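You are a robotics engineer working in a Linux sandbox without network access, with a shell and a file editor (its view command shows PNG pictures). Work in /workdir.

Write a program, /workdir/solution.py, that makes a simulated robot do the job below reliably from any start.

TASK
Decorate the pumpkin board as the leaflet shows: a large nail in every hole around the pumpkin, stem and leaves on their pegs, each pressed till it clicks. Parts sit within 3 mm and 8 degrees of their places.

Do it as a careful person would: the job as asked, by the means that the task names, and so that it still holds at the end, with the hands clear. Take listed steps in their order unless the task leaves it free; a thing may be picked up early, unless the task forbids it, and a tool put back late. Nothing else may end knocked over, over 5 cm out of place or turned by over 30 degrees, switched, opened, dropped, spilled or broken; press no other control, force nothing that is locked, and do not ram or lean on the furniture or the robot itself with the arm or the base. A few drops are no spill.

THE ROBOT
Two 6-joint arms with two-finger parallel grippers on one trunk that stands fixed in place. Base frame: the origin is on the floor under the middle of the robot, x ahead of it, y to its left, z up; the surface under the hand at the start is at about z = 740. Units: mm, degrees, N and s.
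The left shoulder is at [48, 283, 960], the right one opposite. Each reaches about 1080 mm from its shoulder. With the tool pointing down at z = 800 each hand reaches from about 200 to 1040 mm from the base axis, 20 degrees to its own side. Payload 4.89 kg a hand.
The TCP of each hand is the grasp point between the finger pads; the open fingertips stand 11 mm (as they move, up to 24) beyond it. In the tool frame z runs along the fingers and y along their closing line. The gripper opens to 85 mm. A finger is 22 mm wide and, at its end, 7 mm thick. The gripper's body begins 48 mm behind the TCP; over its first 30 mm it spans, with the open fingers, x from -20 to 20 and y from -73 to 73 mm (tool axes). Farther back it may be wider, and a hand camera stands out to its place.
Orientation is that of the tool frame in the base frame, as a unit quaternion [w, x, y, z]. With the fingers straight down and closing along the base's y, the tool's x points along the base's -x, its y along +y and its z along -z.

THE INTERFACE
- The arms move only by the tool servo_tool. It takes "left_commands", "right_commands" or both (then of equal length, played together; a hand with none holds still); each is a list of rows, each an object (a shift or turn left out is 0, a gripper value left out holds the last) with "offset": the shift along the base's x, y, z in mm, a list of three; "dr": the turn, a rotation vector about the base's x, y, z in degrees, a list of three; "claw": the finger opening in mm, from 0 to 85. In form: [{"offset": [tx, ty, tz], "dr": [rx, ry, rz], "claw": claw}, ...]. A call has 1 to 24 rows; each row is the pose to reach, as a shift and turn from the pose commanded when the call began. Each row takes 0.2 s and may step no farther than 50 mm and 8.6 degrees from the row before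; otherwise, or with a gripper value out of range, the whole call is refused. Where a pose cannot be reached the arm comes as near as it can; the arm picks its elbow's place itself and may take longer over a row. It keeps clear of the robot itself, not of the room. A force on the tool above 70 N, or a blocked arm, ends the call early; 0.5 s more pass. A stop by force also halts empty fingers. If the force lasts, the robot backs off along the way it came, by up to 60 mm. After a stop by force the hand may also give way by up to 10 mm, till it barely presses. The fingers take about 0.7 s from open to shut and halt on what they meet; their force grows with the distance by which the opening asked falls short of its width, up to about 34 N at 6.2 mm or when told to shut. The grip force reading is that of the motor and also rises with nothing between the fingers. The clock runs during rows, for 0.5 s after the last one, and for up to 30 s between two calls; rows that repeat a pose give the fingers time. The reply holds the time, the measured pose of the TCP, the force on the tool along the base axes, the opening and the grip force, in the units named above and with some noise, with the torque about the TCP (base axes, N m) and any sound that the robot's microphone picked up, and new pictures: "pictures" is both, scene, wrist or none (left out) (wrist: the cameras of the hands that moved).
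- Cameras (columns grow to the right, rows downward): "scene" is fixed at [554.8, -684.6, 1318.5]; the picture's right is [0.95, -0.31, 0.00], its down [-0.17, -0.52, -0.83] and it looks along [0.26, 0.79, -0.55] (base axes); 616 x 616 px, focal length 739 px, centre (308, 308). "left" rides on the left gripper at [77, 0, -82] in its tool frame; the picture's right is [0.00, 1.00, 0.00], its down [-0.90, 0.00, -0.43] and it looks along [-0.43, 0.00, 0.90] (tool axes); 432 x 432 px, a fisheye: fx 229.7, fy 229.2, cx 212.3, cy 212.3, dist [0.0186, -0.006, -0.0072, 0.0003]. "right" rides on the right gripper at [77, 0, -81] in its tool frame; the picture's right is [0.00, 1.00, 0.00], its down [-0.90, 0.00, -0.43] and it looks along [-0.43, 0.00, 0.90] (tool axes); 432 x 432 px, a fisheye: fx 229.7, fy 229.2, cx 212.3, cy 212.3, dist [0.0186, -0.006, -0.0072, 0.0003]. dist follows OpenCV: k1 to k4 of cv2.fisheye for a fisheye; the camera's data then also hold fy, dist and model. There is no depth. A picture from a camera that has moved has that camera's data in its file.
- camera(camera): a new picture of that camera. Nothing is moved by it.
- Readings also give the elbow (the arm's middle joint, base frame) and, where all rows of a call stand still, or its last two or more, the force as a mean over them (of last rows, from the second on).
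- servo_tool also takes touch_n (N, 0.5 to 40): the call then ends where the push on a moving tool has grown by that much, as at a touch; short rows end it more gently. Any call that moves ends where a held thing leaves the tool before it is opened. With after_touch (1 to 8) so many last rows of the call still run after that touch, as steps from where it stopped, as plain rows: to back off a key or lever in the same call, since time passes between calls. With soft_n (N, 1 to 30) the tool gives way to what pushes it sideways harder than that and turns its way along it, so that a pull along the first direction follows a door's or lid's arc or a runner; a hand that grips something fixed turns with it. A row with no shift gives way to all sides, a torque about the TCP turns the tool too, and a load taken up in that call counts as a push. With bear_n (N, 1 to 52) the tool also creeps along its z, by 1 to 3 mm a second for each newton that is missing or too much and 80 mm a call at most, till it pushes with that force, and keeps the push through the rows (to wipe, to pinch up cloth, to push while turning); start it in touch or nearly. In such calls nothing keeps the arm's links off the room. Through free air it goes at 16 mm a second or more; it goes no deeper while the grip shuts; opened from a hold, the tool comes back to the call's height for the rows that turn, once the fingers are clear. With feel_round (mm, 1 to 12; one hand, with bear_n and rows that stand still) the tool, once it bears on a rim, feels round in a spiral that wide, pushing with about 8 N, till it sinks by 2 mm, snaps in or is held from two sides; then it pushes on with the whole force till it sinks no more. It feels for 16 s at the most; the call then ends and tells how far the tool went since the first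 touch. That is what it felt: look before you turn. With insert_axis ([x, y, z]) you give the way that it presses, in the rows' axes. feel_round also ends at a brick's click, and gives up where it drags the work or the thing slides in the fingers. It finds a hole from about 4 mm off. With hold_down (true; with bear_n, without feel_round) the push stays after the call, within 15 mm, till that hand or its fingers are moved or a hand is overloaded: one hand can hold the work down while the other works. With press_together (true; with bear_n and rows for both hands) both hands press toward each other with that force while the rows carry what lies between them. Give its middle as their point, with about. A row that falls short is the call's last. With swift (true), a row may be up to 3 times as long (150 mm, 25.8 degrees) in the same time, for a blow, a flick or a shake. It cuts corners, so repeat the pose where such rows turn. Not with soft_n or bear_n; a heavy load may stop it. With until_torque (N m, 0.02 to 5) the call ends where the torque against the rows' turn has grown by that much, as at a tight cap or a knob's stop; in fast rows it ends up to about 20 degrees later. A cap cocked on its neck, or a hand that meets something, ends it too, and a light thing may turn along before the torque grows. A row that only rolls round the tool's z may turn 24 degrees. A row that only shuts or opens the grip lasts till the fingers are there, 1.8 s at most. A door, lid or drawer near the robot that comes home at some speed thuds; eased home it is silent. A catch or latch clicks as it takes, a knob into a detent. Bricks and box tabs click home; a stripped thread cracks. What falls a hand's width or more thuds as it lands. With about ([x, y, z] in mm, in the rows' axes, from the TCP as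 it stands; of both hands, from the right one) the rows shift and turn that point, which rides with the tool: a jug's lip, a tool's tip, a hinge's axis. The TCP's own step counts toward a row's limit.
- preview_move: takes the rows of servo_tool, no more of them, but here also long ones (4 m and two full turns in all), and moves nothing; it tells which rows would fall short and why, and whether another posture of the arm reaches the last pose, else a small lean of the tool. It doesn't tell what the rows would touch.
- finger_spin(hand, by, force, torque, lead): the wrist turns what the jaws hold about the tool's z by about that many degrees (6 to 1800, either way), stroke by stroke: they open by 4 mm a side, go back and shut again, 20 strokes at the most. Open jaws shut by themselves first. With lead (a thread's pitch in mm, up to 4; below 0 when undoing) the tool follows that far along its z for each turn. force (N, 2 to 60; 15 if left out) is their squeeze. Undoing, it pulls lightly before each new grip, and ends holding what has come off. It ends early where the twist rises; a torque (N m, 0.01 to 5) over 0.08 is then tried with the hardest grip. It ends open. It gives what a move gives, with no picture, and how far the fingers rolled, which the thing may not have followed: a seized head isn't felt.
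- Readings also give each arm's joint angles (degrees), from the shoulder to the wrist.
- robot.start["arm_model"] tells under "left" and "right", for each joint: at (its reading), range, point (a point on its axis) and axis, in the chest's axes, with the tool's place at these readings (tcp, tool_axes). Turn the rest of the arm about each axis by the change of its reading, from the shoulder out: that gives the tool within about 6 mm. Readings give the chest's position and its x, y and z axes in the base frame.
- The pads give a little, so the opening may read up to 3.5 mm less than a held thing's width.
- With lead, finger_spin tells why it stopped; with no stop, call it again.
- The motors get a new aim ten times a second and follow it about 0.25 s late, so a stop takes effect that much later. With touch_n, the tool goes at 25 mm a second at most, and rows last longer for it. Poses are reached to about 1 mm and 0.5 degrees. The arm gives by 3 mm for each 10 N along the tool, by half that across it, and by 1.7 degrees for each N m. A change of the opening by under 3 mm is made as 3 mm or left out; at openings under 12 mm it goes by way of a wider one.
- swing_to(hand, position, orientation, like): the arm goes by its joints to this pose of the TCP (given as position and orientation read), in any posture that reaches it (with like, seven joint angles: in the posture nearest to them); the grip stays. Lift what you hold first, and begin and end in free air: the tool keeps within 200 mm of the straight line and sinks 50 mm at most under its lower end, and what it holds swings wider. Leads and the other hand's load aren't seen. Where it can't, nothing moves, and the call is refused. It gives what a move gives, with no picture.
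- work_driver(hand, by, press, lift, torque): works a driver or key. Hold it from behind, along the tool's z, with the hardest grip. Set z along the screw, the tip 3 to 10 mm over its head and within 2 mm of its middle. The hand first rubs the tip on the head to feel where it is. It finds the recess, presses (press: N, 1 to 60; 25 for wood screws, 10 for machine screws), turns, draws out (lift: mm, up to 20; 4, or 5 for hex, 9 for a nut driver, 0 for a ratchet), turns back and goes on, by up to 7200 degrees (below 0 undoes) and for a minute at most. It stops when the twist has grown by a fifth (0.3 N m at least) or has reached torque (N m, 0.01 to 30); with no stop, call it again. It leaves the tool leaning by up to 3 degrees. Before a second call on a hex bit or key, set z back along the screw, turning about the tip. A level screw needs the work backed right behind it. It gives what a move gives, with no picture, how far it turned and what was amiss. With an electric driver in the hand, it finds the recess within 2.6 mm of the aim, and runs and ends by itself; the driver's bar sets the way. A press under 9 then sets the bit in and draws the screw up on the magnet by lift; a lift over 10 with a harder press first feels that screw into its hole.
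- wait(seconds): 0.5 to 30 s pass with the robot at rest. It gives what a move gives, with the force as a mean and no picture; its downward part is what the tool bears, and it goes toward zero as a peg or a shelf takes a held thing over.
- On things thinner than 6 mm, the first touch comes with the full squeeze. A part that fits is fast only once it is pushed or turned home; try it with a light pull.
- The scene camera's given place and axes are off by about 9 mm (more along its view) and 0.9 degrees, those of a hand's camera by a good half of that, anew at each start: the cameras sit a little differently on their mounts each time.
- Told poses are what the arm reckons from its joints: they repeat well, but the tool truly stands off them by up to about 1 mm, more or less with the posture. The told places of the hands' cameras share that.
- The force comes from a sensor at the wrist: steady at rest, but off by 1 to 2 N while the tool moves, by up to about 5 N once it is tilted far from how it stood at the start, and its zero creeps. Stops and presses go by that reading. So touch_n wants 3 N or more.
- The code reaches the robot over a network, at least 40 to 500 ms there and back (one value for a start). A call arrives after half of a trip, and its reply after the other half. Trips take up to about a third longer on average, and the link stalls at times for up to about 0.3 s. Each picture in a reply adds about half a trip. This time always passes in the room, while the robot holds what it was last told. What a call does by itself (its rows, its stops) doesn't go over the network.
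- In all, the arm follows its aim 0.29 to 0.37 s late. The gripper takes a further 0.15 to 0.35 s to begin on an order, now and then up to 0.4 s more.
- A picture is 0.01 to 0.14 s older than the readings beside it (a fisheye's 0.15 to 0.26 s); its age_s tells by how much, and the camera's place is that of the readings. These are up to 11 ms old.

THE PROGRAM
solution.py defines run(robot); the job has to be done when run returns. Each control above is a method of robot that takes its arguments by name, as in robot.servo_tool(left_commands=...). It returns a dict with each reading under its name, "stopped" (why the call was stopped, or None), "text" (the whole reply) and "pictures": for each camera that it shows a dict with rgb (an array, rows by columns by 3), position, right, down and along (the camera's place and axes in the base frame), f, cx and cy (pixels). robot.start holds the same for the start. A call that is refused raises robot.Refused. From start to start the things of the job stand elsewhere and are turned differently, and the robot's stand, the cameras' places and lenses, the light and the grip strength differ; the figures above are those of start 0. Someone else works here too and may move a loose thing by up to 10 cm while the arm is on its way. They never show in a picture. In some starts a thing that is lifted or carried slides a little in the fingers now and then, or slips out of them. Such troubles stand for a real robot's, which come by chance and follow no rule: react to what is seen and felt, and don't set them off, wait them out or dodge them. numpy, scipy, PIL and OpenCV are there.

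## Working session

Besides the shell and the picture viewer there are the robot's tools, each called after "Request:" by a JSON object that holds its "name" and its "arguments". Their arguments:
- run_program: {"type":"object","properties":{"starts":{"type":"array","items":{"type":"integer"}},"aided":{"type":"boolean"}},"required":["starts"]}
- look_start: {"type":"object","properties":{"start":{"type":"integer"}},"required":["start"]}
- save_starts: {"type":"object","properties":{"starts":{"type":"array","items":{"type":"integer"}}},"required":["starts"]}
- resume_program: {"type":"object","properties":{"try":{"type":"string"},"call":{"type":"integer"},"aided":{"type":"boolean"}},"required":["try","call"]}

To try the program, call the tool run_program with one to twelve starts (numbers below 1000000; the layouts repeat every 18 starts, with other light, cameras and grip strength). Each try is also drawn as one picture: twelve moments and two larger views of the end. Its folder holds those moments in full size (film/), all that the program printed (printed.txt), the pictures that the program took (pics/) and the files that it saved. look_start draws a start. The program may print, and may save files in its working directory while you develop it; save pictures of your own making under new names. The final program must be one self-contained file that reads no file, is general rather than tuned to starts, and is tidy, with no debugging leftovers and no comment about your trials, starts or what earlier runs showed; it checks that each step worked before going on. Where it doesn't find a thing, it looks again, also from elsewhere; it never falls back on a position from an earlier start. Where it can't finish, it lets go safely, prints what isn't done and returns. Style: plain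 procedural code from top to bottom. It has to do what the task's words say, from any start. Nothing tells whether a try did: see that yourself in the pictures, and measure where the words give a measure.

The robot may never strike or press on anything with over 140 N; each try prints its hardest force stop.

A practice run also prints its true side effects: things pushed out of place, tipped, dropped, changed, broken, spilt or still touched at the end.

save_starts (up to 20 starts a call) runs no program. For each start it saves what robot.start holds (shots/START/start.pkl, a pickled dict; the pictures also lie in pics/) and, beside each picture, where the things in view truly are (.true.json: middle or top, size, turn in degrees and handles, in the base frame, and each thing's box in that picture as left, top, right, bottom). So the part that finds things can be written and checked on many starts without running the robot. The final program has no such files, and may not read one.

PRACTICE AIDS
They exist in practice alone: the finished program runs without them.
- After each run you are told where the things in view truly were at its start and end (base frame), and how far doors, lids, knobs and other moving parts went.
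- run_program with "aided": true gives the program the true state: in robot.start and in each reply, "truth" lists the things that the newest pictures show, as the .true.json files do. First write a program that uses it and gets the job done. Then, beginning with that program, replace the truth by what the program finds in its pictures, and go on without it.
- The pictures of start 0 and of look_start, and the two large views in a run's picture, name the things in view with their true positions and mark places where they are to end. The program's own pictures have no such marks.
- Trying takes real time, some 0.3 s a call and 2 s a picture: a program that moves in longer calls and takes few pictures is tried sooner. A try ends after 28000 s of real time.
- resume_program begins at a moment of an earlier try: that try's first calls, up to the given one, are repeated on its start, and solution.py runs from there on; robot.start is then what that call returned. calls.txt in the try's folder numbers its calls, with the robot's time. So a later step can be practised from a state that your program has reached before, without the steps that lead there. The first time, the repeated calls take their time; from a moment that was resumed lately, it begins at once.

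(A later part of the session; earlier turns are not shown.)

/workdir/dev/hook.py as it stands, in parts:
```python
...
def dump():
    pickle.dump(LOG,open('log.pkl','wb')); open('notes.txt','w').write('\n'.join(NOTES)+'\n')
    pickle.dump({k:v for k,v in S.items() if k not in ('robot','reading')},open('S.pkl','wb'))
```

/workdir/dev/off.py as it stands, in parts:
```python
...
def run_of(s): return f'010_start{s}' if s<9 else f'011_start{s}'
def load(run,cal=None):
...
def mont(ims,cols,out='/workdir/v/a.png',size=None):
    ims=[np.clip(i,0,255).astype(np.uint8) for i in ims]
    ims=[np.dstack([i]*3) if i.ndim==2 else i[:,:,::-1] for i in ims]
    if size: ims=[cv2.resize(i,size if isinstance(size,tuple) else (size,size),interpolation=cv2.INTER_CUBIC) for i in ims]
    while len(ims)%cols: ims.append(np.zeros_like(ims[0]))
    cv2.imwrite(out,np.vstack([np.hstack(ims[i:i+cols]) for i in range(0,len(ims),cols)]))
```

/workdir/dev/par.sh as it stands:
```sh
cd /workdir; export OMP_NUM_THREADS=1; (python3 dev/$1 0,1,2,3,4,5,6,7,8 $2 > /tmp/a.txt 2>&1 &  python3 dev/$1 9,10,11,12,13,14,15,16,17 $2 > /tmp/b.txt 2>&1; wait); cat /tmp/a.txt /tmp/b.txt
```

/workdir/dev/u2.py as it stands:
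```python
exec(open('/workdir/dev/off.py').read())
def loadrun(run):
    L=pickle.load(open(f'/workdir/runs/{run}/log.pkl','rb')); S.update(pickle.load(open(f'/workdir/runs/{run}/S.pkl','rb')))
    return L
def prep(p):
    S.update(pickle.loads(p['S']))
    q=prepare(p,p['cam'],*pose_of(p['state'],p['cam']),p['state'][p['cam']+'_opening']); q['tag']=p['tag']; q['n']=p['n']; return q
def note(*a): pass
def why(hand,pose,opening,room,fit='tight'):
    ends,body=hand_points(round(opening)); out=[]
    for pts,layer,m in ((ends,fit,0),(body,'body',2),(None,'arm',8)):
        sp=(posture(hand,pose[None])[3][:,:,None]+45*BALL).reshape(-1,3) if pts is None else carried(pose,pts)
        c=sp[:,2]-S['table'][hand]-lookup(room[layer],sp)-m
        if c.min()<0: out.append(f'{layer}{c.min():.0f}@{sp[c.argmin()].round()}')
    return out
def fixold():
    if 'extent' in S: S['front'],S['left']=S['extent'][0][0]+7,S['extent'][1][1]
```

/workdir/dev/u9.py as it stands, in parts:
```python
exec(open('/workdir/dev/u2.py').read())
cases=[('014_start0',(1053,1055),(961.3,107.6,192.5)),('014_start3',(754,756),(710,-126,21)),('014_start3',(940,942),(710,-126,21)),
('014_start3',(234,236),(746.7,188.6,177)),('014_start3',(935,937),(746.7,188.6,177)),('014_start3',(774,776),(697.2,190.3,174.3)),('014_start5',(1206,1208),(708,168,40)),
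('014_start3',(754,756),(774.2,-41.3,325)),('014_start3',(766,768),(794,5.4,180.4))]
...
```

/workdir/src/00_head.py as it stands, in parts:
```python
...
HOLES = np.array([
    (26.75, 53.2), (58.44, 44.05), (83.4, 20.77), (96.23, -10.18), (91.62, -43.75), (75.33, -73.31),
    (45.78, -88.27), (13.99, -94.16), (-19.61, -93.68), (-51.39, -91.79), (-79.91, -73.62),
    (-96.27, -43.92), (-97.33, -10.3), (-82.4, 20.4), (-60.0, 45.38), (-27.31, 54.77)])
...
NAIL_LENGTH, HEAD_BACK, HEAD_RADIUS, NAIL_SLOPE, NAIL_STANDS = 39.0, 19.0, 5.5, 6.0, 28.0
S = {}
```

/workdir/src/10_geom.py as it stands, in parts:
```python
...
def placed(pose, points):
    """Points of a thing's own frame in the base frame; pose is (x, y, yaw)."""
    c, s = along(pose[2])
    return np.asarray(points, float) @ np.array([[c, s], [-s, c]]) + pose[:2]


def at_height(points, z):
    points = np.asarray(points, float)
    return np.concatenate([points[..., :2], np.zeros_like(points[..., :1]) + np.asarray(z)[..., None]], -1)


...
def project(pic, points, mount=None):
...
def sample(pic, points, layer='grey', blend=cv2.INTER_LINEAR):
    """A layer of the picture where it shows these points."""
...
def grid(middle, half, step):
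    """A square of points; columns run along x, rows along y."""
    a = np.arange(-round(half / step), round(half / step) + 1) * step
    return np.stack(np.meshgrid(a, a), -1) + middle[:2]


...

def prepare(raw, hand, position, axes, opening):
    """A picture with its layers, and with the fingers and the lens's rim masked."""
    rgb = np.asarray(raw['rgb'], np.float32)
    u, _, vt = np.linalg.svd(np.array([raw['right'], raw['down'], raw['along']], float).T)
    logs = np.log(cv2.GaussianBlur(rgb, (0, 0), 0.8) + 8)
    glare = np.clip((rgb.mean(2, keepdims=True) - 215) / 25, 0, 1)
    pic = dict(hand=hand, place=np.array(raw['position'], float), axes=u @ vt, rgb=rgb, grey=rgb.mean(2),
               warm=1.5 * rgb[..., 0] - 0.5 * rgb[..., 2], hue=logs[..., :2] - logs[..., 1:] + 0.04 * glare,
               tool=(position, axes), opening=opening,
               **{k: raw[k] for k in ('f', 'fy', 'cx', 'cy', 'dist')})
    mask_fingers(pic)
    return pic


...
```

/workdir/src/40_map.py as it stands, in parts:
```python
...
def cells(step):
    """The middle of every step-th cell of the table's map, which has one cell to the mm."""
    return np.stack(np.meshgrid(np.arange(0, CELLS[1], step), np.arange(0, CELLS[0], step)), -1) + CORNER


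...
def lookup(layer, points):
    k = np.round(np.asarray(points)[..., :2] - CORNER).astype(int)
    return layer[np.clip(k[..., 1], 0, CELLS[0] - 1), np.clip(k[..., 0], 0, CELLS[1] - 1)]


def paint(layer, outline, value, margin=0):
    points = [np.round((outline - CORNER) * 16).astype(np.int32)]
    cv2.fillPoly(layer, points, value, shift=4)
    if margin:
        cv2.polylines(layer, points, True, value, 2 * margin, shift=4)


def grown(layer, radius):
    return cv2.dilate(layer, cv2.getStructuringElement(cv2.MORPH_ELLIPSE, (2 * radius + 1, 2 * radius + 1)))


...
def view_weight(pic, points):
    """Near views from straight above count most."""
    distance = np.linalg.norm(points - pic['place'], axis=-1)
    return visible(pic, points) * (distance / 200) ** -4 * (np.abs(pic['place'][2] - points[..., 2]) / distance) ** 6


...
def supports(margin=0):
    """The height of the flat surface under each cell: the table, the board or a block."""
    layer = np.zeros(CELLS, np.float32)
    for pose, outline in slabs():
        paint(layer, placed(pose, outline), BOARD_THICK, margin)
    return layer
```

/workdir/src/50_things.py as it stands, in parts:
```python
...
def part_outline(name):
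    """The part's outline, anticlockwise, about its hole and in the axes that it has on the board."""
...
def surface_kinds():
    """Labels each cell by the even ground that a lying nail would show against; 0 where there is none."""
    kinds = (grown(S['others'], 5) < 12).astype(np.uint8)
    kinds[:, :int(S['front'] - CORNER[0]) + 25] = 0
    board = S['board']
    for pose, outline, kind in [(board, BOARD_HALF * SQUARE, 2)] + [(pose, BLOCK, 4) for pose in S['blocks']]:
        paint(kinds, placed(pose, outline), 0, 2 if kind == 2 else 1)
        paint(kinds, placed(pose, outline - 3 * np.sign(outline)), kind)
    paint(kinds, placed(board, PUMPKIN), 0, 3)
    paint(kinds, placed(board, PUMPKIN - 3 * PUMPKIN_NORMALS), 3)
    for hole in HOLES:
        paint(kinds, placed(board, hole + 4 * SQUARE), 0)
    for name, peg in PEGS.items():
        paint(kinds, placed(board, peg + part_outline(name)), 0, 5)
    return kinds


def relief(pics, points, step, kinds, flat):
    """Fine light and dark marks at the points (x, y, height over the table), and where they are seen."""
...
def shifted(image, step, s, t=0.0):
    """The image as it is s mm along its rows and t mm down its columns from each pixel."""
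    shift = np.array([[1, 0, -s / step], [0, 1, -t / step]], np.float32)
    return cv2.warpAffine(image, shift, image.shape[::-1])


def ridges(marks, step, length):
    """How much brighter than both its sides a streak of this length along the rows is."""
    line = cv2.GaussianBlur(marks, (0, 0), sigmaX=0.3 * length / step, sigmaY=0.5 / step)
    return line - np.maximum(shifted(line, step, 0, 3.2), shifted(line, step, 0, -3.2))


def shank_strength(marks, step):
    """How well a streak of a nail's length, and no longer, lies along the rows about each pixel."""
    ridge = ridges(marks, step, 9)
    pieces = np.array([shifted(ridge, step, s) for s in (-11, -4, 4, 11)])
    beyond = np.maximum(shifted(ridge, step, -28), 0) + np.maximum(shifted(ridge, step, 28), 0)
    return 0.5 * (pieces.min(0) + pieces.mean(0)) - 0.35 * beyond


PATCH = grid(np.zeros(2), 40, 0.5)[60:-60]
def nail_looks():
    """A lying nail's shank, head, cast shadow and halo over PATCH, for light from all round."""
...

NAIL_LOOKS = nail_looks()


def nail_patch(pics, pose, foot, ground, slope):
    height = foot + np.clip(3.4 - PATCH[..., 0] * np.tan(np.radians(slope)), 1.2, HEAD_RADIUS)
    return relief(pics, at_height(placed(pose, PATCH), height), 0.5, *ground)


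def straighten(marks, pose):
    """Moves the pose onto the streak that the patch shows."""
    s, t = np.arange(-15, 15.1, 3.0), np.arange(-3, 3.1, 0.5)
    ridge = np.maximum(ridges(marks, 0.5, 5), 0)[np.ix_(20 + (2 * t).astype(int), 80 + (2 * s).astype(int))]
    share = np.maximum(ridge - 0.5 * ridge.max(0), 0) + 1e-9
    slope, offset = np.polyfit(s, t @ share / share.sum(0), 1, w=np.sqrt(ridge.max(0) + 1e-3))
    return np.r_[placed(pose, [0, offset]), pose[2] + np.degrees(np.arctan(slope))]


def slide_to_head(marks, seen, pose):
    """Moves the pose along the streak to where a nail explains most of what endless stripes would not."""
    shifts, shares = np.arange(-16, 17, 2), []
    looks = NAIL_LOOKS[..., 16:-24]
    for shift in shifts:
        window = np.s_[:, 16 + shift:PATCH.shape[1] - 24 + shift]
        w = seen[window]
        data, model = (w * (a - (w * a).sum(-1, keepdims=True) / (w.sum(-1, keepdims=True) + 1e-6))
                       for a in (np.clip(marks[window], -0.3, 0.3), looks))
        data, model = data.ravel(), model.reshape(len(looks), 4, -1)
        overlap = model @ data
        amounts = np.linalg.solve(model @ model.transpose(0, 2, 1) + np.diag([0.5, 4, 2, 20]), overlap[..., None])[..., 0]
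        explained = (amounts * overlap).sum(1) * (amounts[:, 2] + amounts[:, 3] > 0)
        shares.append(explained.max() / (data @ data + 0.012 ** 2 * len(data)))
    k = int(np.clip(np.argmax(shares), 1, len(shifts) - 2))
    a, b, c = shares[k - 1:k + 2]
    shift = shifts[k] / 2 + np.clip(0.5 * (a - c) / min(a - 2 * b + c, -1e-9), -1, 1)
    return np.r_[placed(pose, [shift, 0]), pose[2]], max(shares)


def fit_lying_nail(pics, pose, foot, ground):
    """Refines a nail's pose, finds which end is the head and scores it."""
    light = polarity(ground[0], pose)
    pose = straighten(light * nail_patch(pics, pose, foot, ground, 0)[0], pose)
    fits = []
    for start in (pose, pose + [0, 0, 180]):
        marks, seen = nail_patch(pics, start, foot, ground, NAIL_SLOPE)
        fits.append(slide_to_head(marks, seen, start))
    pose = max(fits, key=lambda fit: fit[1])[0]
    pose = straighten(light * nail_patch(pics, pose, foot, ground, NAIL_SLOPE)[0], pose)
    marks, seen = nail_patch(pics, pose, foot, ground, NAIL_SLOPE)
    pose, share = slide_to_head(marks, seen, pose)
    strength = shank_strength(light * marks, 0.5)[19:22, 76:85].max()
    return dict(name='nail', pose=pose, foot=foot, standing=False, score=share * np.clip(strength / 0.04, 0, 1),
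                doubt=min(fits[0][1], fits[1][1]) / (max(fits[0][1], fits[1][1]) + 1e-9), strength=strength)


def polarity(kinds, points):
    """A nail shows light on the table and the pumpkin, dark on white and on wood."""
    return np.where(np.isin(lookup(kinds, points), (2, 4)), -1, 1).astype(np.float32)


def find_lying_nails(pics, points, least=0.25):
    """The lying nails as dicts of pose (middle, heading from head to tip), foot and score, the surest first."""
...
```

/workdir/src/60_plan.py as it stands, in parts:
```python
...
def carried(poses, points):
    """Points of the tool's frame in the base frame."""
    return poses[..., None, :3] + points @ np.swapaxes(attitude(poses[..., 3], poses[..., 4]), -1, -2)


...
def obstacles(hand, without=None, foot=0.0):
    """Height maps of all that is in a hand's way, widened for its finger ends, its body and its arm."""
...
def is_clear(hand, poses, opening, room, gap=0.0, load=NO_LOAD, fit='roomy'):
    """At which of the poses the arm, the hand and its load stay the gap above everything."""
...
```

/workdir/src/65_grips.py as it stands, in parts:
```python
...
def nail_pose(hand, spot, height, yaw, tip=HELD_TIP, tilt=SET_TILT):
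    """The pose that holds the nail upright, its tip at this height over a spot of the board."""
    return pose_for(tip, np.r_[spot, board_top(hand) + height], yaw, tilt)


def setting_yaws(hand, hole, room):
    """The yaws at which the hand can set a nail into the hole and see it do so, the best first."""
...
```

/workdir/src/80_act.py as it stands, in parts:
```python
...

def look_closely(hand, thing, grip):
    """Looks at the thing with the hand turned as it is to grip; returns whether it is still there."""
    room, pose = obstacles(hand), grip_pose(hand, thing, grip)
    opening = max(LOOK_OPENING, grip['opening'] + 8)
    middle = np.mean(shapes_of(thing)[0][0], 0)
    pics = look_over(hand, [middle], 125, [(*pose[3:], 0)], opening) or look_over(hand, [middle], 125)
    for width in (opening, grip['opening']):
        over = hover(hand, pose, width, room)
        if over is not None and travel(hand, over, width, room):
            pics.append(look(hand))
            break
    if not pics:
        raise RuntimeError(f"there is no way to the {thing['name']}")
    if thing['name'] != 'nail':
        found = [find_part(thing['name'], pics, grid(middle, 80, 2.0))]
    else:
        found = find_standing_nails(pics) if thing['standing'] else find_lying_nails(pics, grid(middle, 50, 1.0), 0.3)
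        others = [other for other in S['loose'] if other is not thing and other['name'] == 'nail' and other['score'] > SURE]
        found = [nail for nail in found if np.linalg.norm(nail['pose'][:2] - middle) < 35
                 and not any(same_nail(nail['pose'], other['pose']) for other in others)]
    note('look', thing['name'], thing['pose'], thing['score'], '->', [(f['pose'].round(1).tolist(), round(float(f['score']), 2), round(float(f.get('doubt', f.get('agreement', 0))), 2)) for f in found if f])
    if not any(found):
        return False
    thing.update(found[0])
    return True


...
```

```bash
cd /workdir; cat > dev/w1.py <<'E'
exec(open('/workdir/dev/u2.py').read())
ims=[]
for run in ('014_start0','014_start3','014_start5'):
    L=loadrun(run); fixold()
    ps=[p for p in L if 'look_closely' in p['tag']]
    print(run,len(ps))
    got=0
    for p in ps[4:60:7]:
        q=prep(p)
        nails=[t for t in S['loose'] if t['name']=='nail' and t['failed']]
        if not nails: continue
        t=min(nails,key=lambda t:np.linalg.norm(t['pose'][:2]-q['place'][:2]))
        uv=project(q,np.r_[t['pose'][:2],S['table'][q['hand']]+3]).round().astype(int)
        im=cv2.getRectSubPix(q['rgb'],(120,120),tuple(map(float,uv)))
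        im=cv2.resize(im,(240,240),interpolation=cv2.INTER_CUBIC); cv2.putText(im,f"{p['n']} {t['score']:.2f}",(3,15),0,0.5,(255,0,0),1)
        ims.append(im)
mont(ims[:24],6)
E
python3 dev/w1.py
```

```text
014_start0 126
014_start3 214
014_start5 74
```

View /workdir/v/a.png

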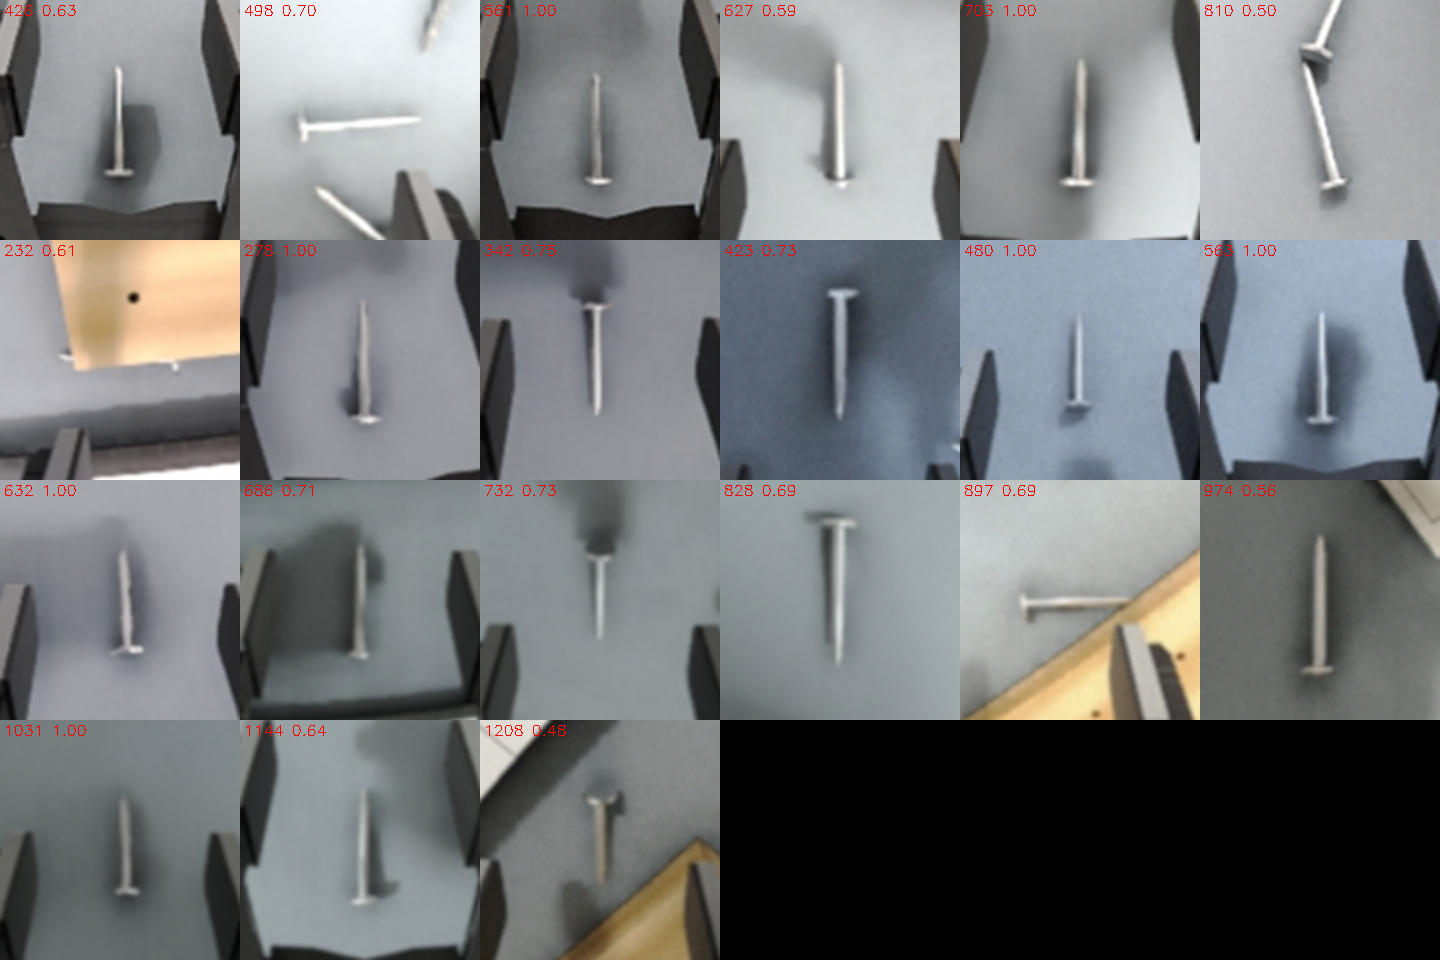

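```bash
cd /workdir; cat > dev/w2.py <<'E'
exec(open('/workdir/dev/u2.py').read())
ims=[]
L=loadrun('014_start3'); fixold()
spot=np.array([679,88,762.])
ps=[p for p in L if p['n']>900]
ps=[p for p in ps if np.linalg.norm(np.array(p['position'])[:2]-spot[:2])<70 and p['position'][2]<990]
print([p['n'] for p in ps])
for p in ps[::max(1,len(ps)//12)][:12]:
    q=prep(p)
    im=sample(q,at_height(grid(spot,45,0.25),762),'rgb',cv2.INTER_CUBIC)[::-1]
    im=np.ascontiguousarray(im); cv2.putText(im,f"{p['n']} {(q['place']-spot).round()}",(3,15),0,0.5,(255,0,0),1)
    ims.append(im)
mont(ims,4)
E
python3 dev/w2.py; grep -E "TROUBLE|left the tool" runs/014_start3/notes.txt | cut -c1-170 | head -30
```

```text
[994, 1037, 1099, 1142, 1181]
1384 t3642 TROUBLE RuntimeError('there is no way to carry the nail') 
1406 t3697 TROUBLE RuntimeError('there is no way to carry the nail') 
1428 t3753 TROUBLE RuntimeError('there is no way to carry the nail') 
1450 t3808 TROUBLE RuntimeError('there is no way to carry the nail') 
1472 t3864 TROUBLE RuntimeError('there is no way to carry the nail') 
1494 t3917 TROUBLE RuntimeError('there is no way to carry the nail') 
1516 t3973 TROUBLE RuntimeError('there is no way to carry the nail') 
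1538 t4027 TROUBLE RuntimeError('there is no way to carry the nail') 
1560 t4083 TROUBLE RuntimeError('there is no way to carry the nail') 
1582 t4138 TROUBLE RuntimeError('there is no way to carry the nail') 
1604 t4193 TROUBLE RuntimeError('there is no way to carry the nail') 
1626 t4247 TROUBLE RuntimeError('there is no way to carry the nail') 
1648 t4303 TROUBLE RuntimeError('there is no way to carry the nail') 
1670 t4358 TROUBLE RuntimeError('there is no way to carry the nail') 
1692 t4413 TROUBLE RuntimeError('there is no way to carry the nail') 
1714 t4468 TROUBLE RuntimeError('there is no way to carry the nail') 
1736 t4524 TROUBLE RuntimeError('there is no way to carry the nail') 
1758 t4580 TROUBLE RuntimeError('there is no way to carry the nail') 
1780 t4635 TROUBLE RuntimeError('there is no way to carry the nail') 
1802 t4691 TROUBLE RuntimeError('there is no way to carry the nail') 
1824 t4747 TROUBLE RuntimeError('there is no way to carry the nail') 
1846 t4803 TROUBLE RuntimeError('there is no way to carry the nail') 
```

View /workdir/v/a.png

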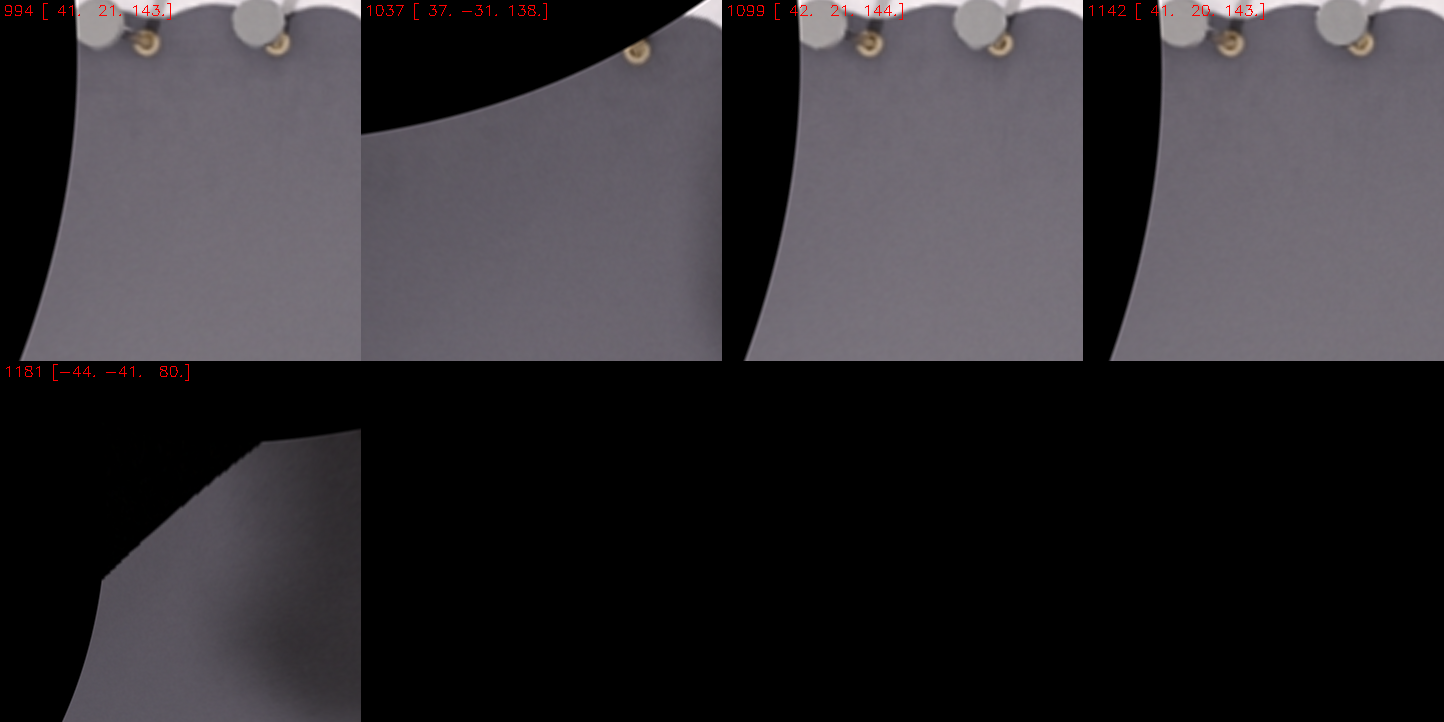

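```bash
cd /workdir; grep -v -E "SURVEY|stops so far|no plan" runs/014_start3/notes.txt | awk '$1>1335 && $1<1435' | cut -c1-230 | head -60; tail -12 runs/014_start3/notes.txt | cut -c1-200
```

```text
1351 t3529 GOAL 15 left faces 20 False
1357 t3572 look nail [746.79 188.4  177.1 ] 0.58 -> [([746.3, 188.6, 176.0], 0.62, 0.93)]
1360 t3582 take left faces 20 90 [ 8.    0.   26.18] touched True 0.75 [-0.21 -1.18 -0.05]
1362 t3586 width 1.90 25.80
1366 t3599 laid [580. 240. 220.] -0.50 1.90
1368 t3604 GOAL 15 left head 50.00 True
1372 t3610 look nail [580. 240. 220.] 1.00 -> [([576.3, 239.5, 219.5], 0.65, 0.7)]
1375 t3619 take left head 50.00 180 [-7.3  0.  20.6] touched True 0.55 [-0.09 -1.4   0.28]
1377 t3622 width 10.40 32.90
1381 t3633 board [684.54  29.29 181.09]
1384 t3642 TROUBLE RuntimeError('there is no way to carry the nail') 
1388 t3657 laid [580. 240. 220.] 0.68 10.40
1390 t3661 GOAL 15 left head 50.00 True
1394 t3665 look nail [580. 240. 220.] 1.00 -> [([580.1, 240.3, 218.6], 0.62, 0.64)]
1397 t3674 take left head 50.00 180 [-7.3  0.  20.6] touched True 0.65 [-0.1  -1.34  0.38]
1399 t3678 width 10.40 32.90
1403 t3688 board [684.77  29.24 181.07]
1406 t3697 TROUBLE RuntimeError('there is no way to carry the nail') 
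1410 t3712 laid [580. 240. 220.] 0.18 10.40
1412 t3717 GOAL 15 left head 50.00 True
1416 t3721 look nail [580. 240. 220.] 1.00 -> [([580.2, 240.2, 219.1], 0.64, 0.61)]
1419 t3730 take left head 50.00 180 [-7.3  0.  20.6] touched True 0.65 [-0.56 -1.17  0.38]
1421 t3734 width 10.40 32.80
1425 t3744 board [684.55  29.39 181.09]
1428 t3753 TROUBLE RuntimeError('there is no way to carry the nail') 
1432 t3768 laid [580. 240. 220.] -0.50 10.40
1434 t3772 GOAL 15 left head 50.00 True
1812 t4715 look nail [580. 240. 220.] 1.00 -> [([580.3, 239.8, 219.2], 0.63, 0.63)]
1815 t4724 take left head 50.00 180 [-7.3  0.  20.6] touched True 0.35 [-0.15 -0.63  0.08]
1817 t4727 width 10.40 32.20
1821 t4738 board [684.56  29.01 181.08]
1824 t4747 TROUBLE RuntimeError('there is no way to carry the nail') 
1828 t4762 laid [580. 240. 220.] 0.48 10.40
1830 t4766 GOAL 15 left head 50.00 True
1834 t4771 look nail [580. 240. 220.] 1.00 -> [([579.9, 239.1, 218.9], 0.65, 0.65)]
1837 t4780 take left head 50.00 180 [-7.3  0.  20.6] touched True 0.75 [-0.52 -0.7   0.48]
1839 t4783 width 10.40 32.70
1843 t4794 board [684.9   29.22 181.09]
1846 t4803 TROUBLE RuntimeError('there is no way to carry the nail') 
```

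```bash
cd /workdir; cat > dev/w3.py <<'E'
exec(open('/workdir/dev/u2.py').read())
L=loadrun('014_start3'); fixold()
p=[p for p in L if p['n']==1381][0]; q=prep(p)
print([(t['pose'].round().tolist(),round(float(t['score']),2),t['foot']) for t in S['loose']])
room=obstacles('left'); ys=setting_yaws('left',15,room); print(ys)
spot=placed(S['board'],HOLES[15]); print(spot)
g=nail_pose('left',spot,8,ys[0]); load=S['held']['load']
print(is_clear('left',g[None],10,room,5.0,load),is_clear('left',g[None],10,room,5.0))
sp=carried(g,load); print((sp[:,2]-S['table']['left']-lookup(room['roomy'],sp)))
S['loose']=[]; room=obstacles('left'); print(is_clear('left',g[None],10,room,5.0,load))
E
python3 dev/w3.py
```

```text
[([799.0, 6.0, 182.0], 0.47, 18.0), ([667.0, -47.0, 321.0], 0.47, 18.0), ([769.0, -39.0, 147.0], 0.47, 18.0), ([697.0, 190.0, 174.0], 0.42, 0.0), ([646.0, -36.0, 174.0], 0.41, 18.0), ([814.0, 249.0, 285.0], 0.39, 18.0), ([825.0, 241.0, 152.0], 0.37, 18.0), ([657.0, -75.0, 225.0], 0.37, 18.0), ([987.0, 221.0, 271.0], 0.36, 0.0), ([704.0, -40.0, 265.0], 0.36, 18.0), ([740.0, 252.0, 284.0], 0.36, 18.0), ([571.0, 2.0, -1.0], 0.35, 18.0), ([823.0, -190.0, 216.0], 0.35, 18.0), ([625.0, -40.0, 24.0], 0.34, 18.0), ([709.0, 252.0, 238.0], 0.29, 18.0), ([769.0, -75.0, 17.0], 0.25, 18.0)]
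[-70, -80, 40, -90, -160]
[712.54 -25.27]
[False] [ True]
[34.5  30.17 25.83 21.5  17.17 12.83  8.5   4.17 -0.17 -4.5 ]
[ True]
```

```bash
cd /workdir; for s in 0 1 3 4 5 6; do echo "== $s"; grep -E -B2 -A4 "left the tool|slipped" runs/014_start$s/notes.txt | grep -v -E "no plan|SURVEY" | cut -c1-200 | head -42; done
```

```text
== 0
116 t256 take right sides 10 90 [ 0.    0.   21.45] touched True 0.62 [ 0.36 -0.23 -2.05]
118 t259 width 24.50 33.40
119 t261 TEXT stopped in row 8 (right hand): the held thing left the tool; the commanded pose is now the measured one
119 t261 TROUBLE RuntimeError('the right hand was stopped on its way') 
119 t261 search [ 827.9 -282.6]
--
630 t1390 take right shank 10 180 [-1.5   0.   22.69] touched True 0.54 [-1.05  0.09  0.17]
632 t1392 width 3.20 28.50
634 t1401 TEXT stopped in row 22 (right hand): the held thing left the tool; the commanded pose is now the measured one
634 t1401 TROUBLE RuntimeError('the right hand was stopped on its way') 
634 t1401 search [613.4  57.3]
644 t1410 GOAL 6 right shank 0 False
649 t1424 look nail [614.01  66.53 246.16] 0.68 -> [([614.1, 65.7, 246.2], 0.61, 0.5)]
--
789 t1732 probe (3.6, 0) 0.20 [-0.8  -1.33]
792 t1737 probe (-3.6, 0) -0.10 [-0.92 -0.8 ]
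795 t1745 TEXT stopped in row 18 (left hand): the held thing left the tool; the commanded pose is now the measured one
795 t1745 TROUBLE RuntimeError('the left hand was stopped on its way') 
795 t1745 search [592.5 100.6]
805 t1755 GOAL 8 left shank 0 False
810 t1770 look nail [604.61  85.49  79.5 ] 0.66 -> [([604.4, 85.4, 80.5], 0.59, 0.17), ([597.4, 60.2, 248.0], 0.42, 0.19)]
--
961 t2112 take left shank 0 0 [ 0.    0.   21.06] touched True 0.29 [ 0.32 -0.05 -0.08]
963 t2115 width 2.90 28.80
964 t2117 TEXT stopped in row 8 (left hand): the held thing left the tool; the commanded pose is now the measured one
964 t2117 TROUBLE RuntimeError('the left hand was stopped on its way') 
964 t2117 search [821.2 362.9]
976 t2138 GOAL 12 left shank 0 False
981 t2158 look nail [803.77 368.06 126.77] 0.75 -> [([804.2, 368.0, 126.5], 0.62, 0.37)]
984 t2165 take left shank 0 0 [ 0.    0.   21.06] touched True 0.29 [-0.42 -0.31 -0.08]
986 t2168 width 2.90 29.00
988 t2175 TEXT stopped in row 18 (left hand): the held thing left the tool; the commanded pose is now the measured one
988 t2175 TROUBLE RuntimeError('the left hand was stopped on its way') 
988 t2175 search [577.4 178.4]
998 t2185 GOAL 12 left shank 0 False
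1002 t2193 look nail [621.14 180.74  91.21] 0.63 -> [([620.7, 180.2, 92.3], 0.53, 0.23)]
== 1
461 t955 width 3.10 24.80
462 t958 TEXT stops so far: 1
463 t962 TEXT stops so far: 1 stopped in row 14 (right hand): the held thing left the tool; the commanded pose is now the measured one
463 t962 TROUBLE RuntimeError('the right hand was stopped on its way') 
463 t962 search [ 609.9 -227.7]
464 t963 TEXT stops so far: 1
466 t965 TEXT stops so far: 1
--
760 t1627 TEXT stops so far: 1
760 t1627 width 2.70 24.50
761 t1630 TEXT stops so far: 1 stopped in row 8 (right hand): the held thing left the tool; the commanded pose is now the measured one
761 t1630 TROUBLE RuntimeError('the right hand was stopped on its way') 
761 t1630 search [ 881.9 -120.9]
762 t1631 TEXT stops so far: 1
764 t1633 TEXT stops so far: 1
== 3
== 4
== 5
== 6
```

```bash
cd /workdir; cat > dev/w4.py <<'E'
exec(open('/workdir/dev/u2.py').read())
cal=pickle.load(open('/workdir/dev/cal.pkl','rb'))
for s in map(int,sys.argv[1].split(',')):
    t0=time.time()
    pics,things=load(run_of(s),cal[s]); S.update(pickle.load(open(f'/workdir/dev/map{s}.pkl','rb'))); fixold(); S['set']=[]
    parts,_,_=pickle.load(open(f'/workdir/dev/things{s}.pkl','rb'))
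    for n,p in parts.items(): paint(S['others'],placed(p['pose'],part_outline(n)),0,14)
    N=find_lying_nails(pics,cells(1)[360:1400,100:900],0.1)
    T=np.array([t['centre'] for t in things if t['name']=='large nail'])
    ground=surface_kinds(),supports(1)
    for n in N:
        n['d']=np.linalg.norm(T[:,:2]-n['pose'][:2],axis=1).min(); n['s']=s; n['kind']=int(lookup(ground[0],n['pose']))
        near=sorted(pics,key=lambda pic:-view_weight(pic,at_height(n['pose'],740)))[:8]
        n['P']={h:relief(near,at_height(placed(n['pose'],PATCH),n['foot']+h),0.5,*ground) for h in (3.4,8)}
        n['rgb']=sample(near[0],at_height(placed(n['pose'],PATCH),740+n['foot']+4),'rgb',cv2.INTER_CUBIC)
    pickle.dump(N,open(f'/workdir/dev/cand{s}.pkl','wb'))
    print(s,len(T),sum(n['d']<7 for n in N),len(N),round(time.time()-t0))
E
bash dev/par.sh w4.py
```

```text
0 16 16 38 23
1 16 16 52 25
2 16 16 42 21
3 16 16 45 24
4 16 16 50 24
5 16 16 42 23
6 16 16 48 22
7 15 15 49 23
8 16 16 44 23
9 15 15 47 26
10 16 16 44 26
11 16 15 45 25
12 15 14 51 28
13 16 16 50 25
14 16 16 44 25
15 16 15 45 25
16 16 16 40 26
17 15 15 48 25
```

```bash
cd /workdir; cat > dev/w5.py <<'E'
exec(open('/workdir/dev/u2.py').read())
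N=[n for s in range(18) for n in pickle.load(open(f'dev/cand{s}.pkl','rb'))]
def tee(marks,seen):
    line=cv2.GaussianBlur(marks,(0,0),sigmaX=1.0,sigmaY=1.2)
    bar=line-np.maximum(shifted(line,0.5,2.8),shifted(line,0.5,-2.8))
    arms=[]
    for rows in (np.s_[11:16],np.s_[25:30]):
        w=seen[rows]; arms.append((bar[rows]*w).sum(0)/(w.sum(0)+1))
    arms=np.array(arms)
    return 0.5*(arms.min(0)+arms.mean(0))
for n in N:
    light=-1 if n['kind'] in (2,4) else 1
    for h in (3.4,8):
        t=tee(light*n['P'][h][0],n['P'][h][1])
        n['T',h]=(t[80-46:80-30].max(),t[80+30:80+46].max())
pos=[n for n in N if n['d']<7]; neg=[n for n in N if n['d']>=7]
for h in (3.4,8):
    print(h,'pos head',np.percentile([n['T',h][0] for n in pos],[1,5,10,25,50,75]).round(3).tolist(),'tip',np.percentile([n['T',h][1] for n in pos],[25,50,75,90,95,99]).round(3).tolist())
    print('  neg',np.percentile([max(n['T',h]) for n in neg],[25,50,75,90,95,99]).round(3).tolist(), 'flips',sum(n['T',h][1]>n['T',h][0] for n in pos))
print('strength pos',np.percentile([n['strength'] for n in pos],[1,5,10,25,50]).round(3).tolist(),'neg',np.percentile([n['strength'] for n in neg],[50,75,90,95,99]).round(3).tolist())
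bad=sorted(pos,key=lambda n:n['T',8][0]-n['T',8][1])[:20]+sorted(neg,key=lambda n:-n['score']*max(n['T',8][0],0)**0.5)[:12]
ims=[]
for n in bad:
    m,w=n['P'][8]; a=np.dstack([128+m*400]*3)*np.where(w[...,None]>0,1,[1,.5,.5])
    im=cv2.resize(np.vstack([a,n['rgb']]).clip(0,255).astype(np.uint8),None,fx=2.3,fy=2.3,interpolation=cv2.INTER_CUBIC)
    cv2.putText(im,f"{n['s']} {n['pose'][:2].round()} k{n['kind']} d{n['d']:.0f} s{n['score']:.2f} T{n['T',8][0]*100:.0f}/{n['T',8][1]*100:.0f}",(3,13),0,0.45,(255,255,0),1); ims.append(im)
mont(ims,4)
E
python3 dev/w5.py
```

```text
3.4 pos head [-0.022, -0.016, -0.01, -0.001, 0.012, 0.033] tip [-0.006, -0.003, -0.002, 0.001, 0.003, 0.037]
  neg [0.0, 0.003, 0.021, 0.076, 0.125, 0.205] flips 60
8 pos head [-0.006, 0.005, 0.016, 0.038, 0.062, 0.1] tip [-0.004, -0.002, 0.001, 0.004, 0.006, 0.037]
  neg [0.0, 0.004, 0.03, 0.081, 0.139, 0.213] flips 6
strength pos [0.027, 0.064, 0.093, 0.148, 0.215] neg [0.037, 0.046, 0.062, 0.082, 0.152]
```

View /workdir/v/a.png

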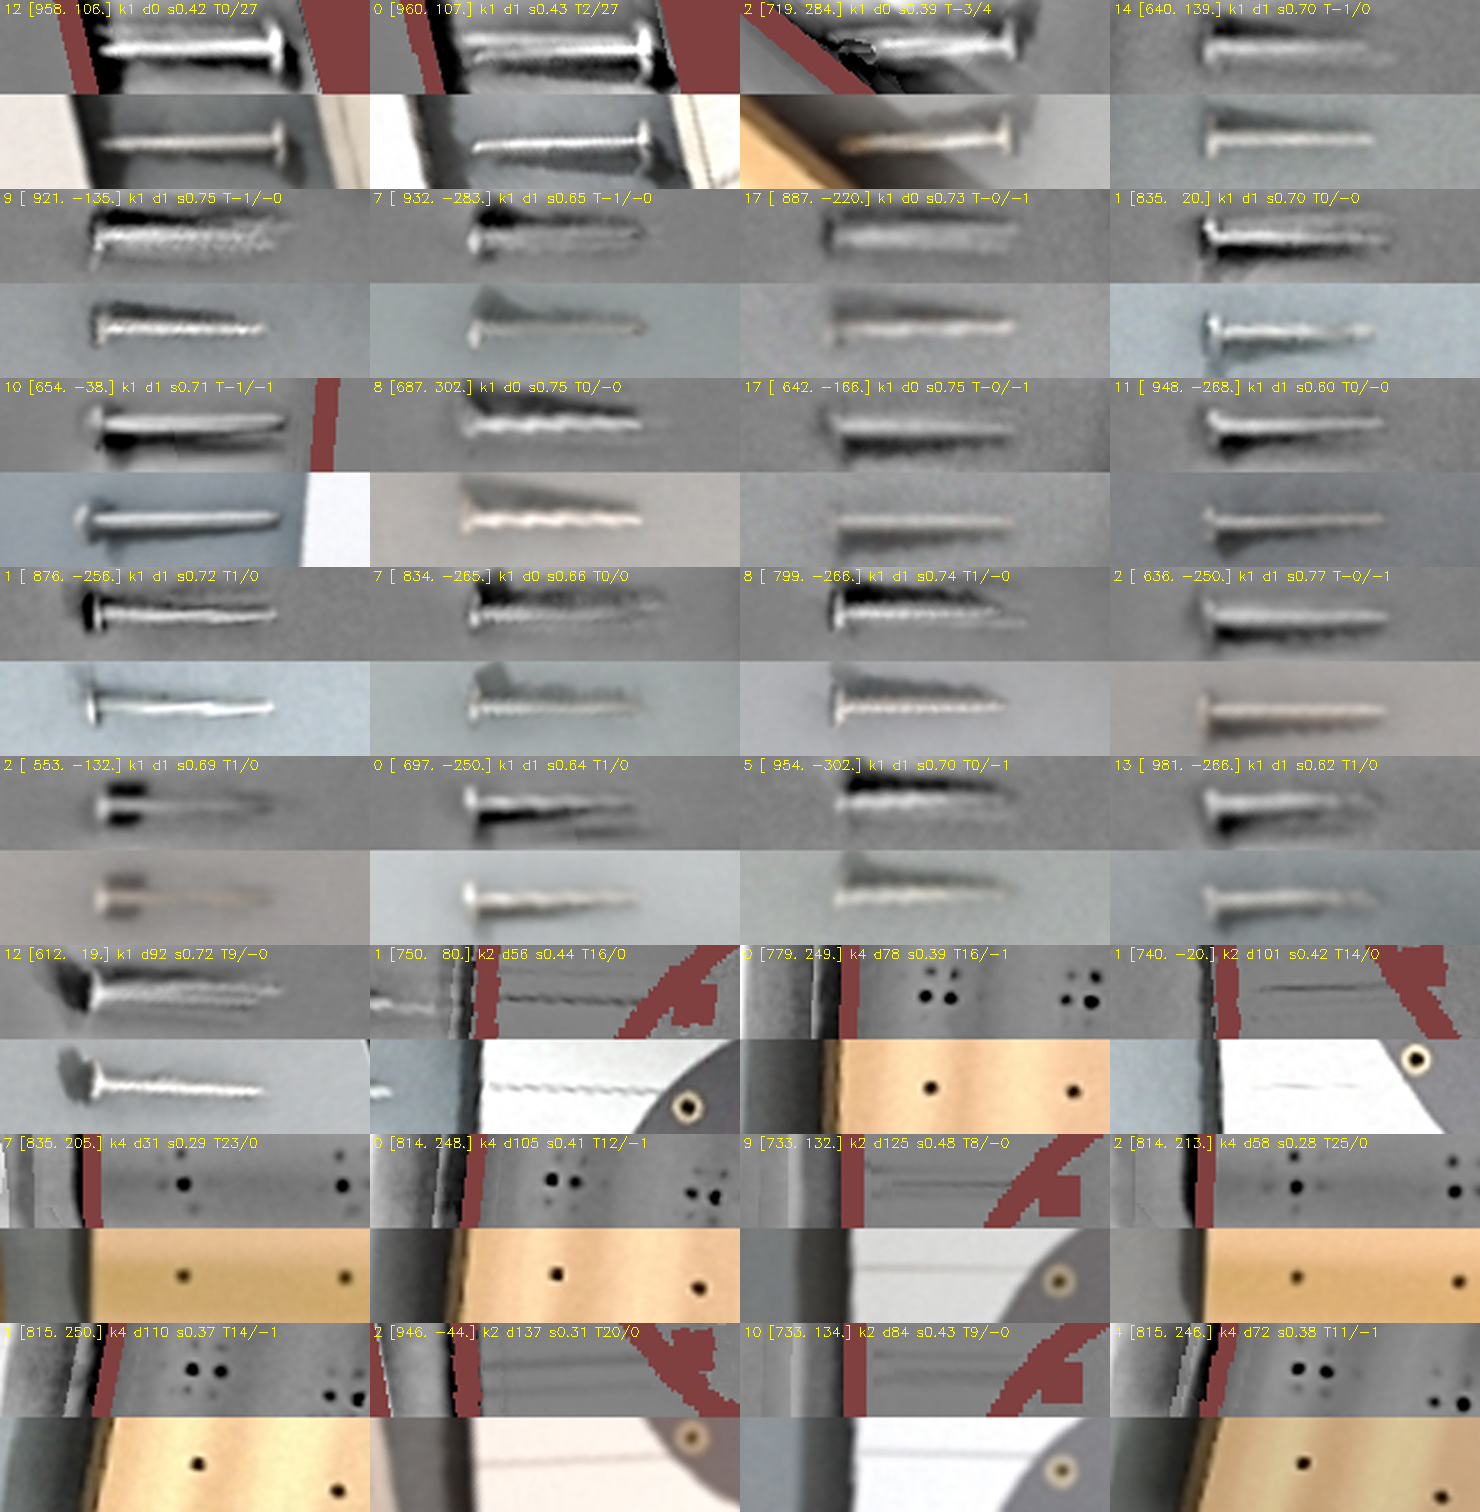

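```bash
cd /workdir; python3 - <<'E'
import re
p='src/50_things.py'; s=open(p).read()
s=s.replace("kinds = (grown(S['others'], 5) < 12).astype(np.uint8)","kinds = (grown(S['others'], 2) < 12).astype(np.uint8)")
a=s.index("def nail_patch("); b=s.index("def straighten(")
s=s[:a]+'''def nail_patch(pics, pose, foot, ground, height):
    """The marks about a nail's pose, where they are seen, and how a nail shows against the ground there."""
    points = placed(pose, PATCH)
    marks, seen = relief(pics, at_height(points, foot + height), 0.5, *ground)
    level = lookup(ground[1], points) == foot
    return marks * level, seen * level, polarity(ground[0], points)


'''+s[b:]
s=s.replace('''NAIL_LOOKS = nail_looks()
''','''NAIL_LOOKS = nail_looks()
SHANK_HEIGHTS = np.clip(3.4 - PATCH[..., 0] * np.tan(np.radians(NAIL_SLOPE)), 1.2, HEAD_RADIUS)
''')
s=s.replace('''def straighten(marks, pose):
    """Moves the pose onto the streak that the patch shows."""
    s, t = np.arange(-15, 15.1, 3.0), np.arange(-3, 3.1, 0.5)
    ridge = np.maximum(ridges(marks, 0.5, 5), 0)''','''def straighten(patch, pose):
    """Moves the pose onto the streak that the patch shows."""
    marks, _, light = patch
    s, t = np.arange(-15, 15.1, 3.0), np.arange(-3, 3.1, 0.5)
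    ridge = np.maximum(ridges(light * marks, 0.5, 5), 0)''')
s=s.replace('''def slide_to_head(marks, seen, pose):
    """Moves the pose along the streak to where a nail explains most of what endless stripes would not."""
    shifts, shares = np.arange(-16, 17, 2), []
    looks = NAIL_LOOKS[..., 16:-24]
    for shift in shifts:
        window = np.s_[:, 16 + shift:PATCH.shape[1] - 24 + shift]
        w = seen[window]
''','''def head_strength(patch):
    """For each column of the patch, how clearly a head's rim lies across the middle row."""
    marks, seen, light = patch
    line = cv2.GaussianBlur(light * marks, (0, 0), 1.1)
    bar = seen * (line - np.maximum(shifted(line, 0.5, 2.8), shifted(line, 0.5, -2.8)))
    arms = np.array([bar[rows].sum(0) / (seen[rows].sum(0) + 1) for rows in (np.s_[11:16], np.s_[25:30])])
    return np.clip(0.5 * (arms.min(0) + arms.mean(0)), 0, 0.1)


def slide_to_head(patch, heads, pose):
    """Moves the pose along the streak to where a nail, rather than endless stripes, best explains the patch."""
    marks, seen, light = patch
    shifts, shares = np.arange(-16, 17, 2), []
    for shift in shifts:
        window = np.s_[:, 16 + shift:PATCH.shape[1] - 24 + shift]
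        w, looks = seen[window], NAIL_LOOKS[..., 16:-24].copy()
        looks[:, :2] *= light[window]
''')
s=s.replace('''        shares.append(explained.max() / (data @ data + 0.012 ** 2 * len(data)))
''','''        shares.append(explained.max() / (data @ data + 0.012 ** 2 * len(data)) + 3 * heads[39 + shift:46 + shift].max())
''')
a=s.index("def fit_lying_nail("); b=s.index("def polarity(")
s=s[:a]+'''def fit_lying_nail(pics, pose, foot, ground):
    """Refines a nail's pose, finds which end is the head, and tells how sure it is of the nail and of that end."""
    def patch_at(at, height):
        return nail_patch(pics, at, foot, ground, height)

    pose = straighten(patch_at(pose, 3.4), pose)
    heads, reverse = head_strength(patch_at(pose, 8.0)), pose + [0, 0, 180]
    fits = [slide_to_head(patch_at(start, SHANK_HEIGHTS), ends, start) for start, ends in ((pose, heads), (reverse, heads[::-1]))]
    pose = max(fits, key=lambda fit: fit[1])[0]
    pose = straighten(patch_at(pose, SHANK_HEIGHTS), pose)
    marks, _, light = patch = patch_at(pose, SHANK_HEIGHTS)
    pose, share = slide_to_head(patch, head_strength(patch_at(pose, 8.0)), pose)
    strength = shank_strength(light * marks, 0.5)[19:22, 76:85].max()
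    return dict(name='nail', pose=pose, foot=foot, standing=False, score=share * np.clip(strength / 0.07, 0, 1),
                lead=abs(fits[0][1] - fits[1][1]), strength=strength, share=share)


'''+s[b:]
open(p,'w').write(s)
E
sed -i "s/        n\['P'\]=.*/        n['P']={8:nail_patch(near,n['pose'],n['foot'],ground,SHANK_HEIGHTS)[:2]}/" dev/w4.py
bash dev/par.sh w4.py
cat > dev/w6.py <<'E'
exec(open('/workdir/dev/u2.py').read())
N=[n for s in range(18) for n in pickle.load(open(f'dev/cand{s}.pkl','rb'))]
pos=[n for n in N if n['d']<7]; neg=[n for n in N if n['d']>=7]
for k in ('score','share','strength','lead'):
    print(k,'pos',np.percentile([n[k] for n in pos],[0,1,3,5,10,25,50]).round(3).tolist(),'neg',np.percentile([n[k] for n in neg],[50,75,90,95,99]).round(3).tolist(),len(pos),len(neg))
print('d',np.percentile([n['d'] for n in pos],[50,90,99,100]))
bad=sorted(pos,key=lambda n:n['score'])[:8]+sorted(pos,key=lambda n:n['lead'])[:8]+sorted(neg,key=lambda n:-n['score'])[:16]
ims=[]
for n in bad:
    m,w=n['P'][8]; a=np.dstack([128+m*400]*3)*np.where(w[...,None]>0,1,[1,.5,.5])
    im=cv2.resize(np.vstack([a,n['rgb']]).clip(0,255).astype(np.uint8),None,fx=2.0,fy=2.0,interpolation=cv2.INTER_CUBIC)
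    cv2.putText(im,f"{n['s']} {n['pose'][:2].round()} d{n['d']:.0f} s{n['score']:.2f} {n['strength']:.2f} L{n['lead']:.2f}",(3,13),0,0.45,(255,255,0),1); ims.append(im)
mont(ims,4)
E
python3 dev/w6.py
```

```text
0 16 16 32 26
1 16 16 42 27
2 16 16 30 27
3 16 16 30 27
4 16 16 36 28
5 16 16 27 26
6 16 16 34 28
7 15 15 39 26
8 16 16 44 24
9 15 15 33 27
10 16 16 26 29
11 16 15 31 30
12 15 14 35 31
13 16 16 33 29
14 16 16 29 31
15 16 15 36 30
16 16 16 32 26
17 15 15 33 28
score pos [0.169, 0.19, 0.461, 0.548, 0.637, 0.751, 0.842] neg [0.155, 0.212, 0.324, 0.406, 0.551] 281 321
share pos [0.277, 0.518, 0.576, 0.625, 0.67, 0.754, 0.842] neg [0.242, 0.324, 0.418, 0.472, 0.606] 281 321
strength pos [0.018, 0.027, 0.049, 0.064, 0.093, 0.149, 0.214] neg [0.052, 0.074, 0.117, 0.153, 0.227] 281 321
lead pos [0.087, 0.173, 0.306, 0.322, 0.369, 0.42, 0.511] neg [0.078, 0.202, 0.289, 0.326, 0.469] 281 321
d [0.82 1.45 1.91 2.03]
```

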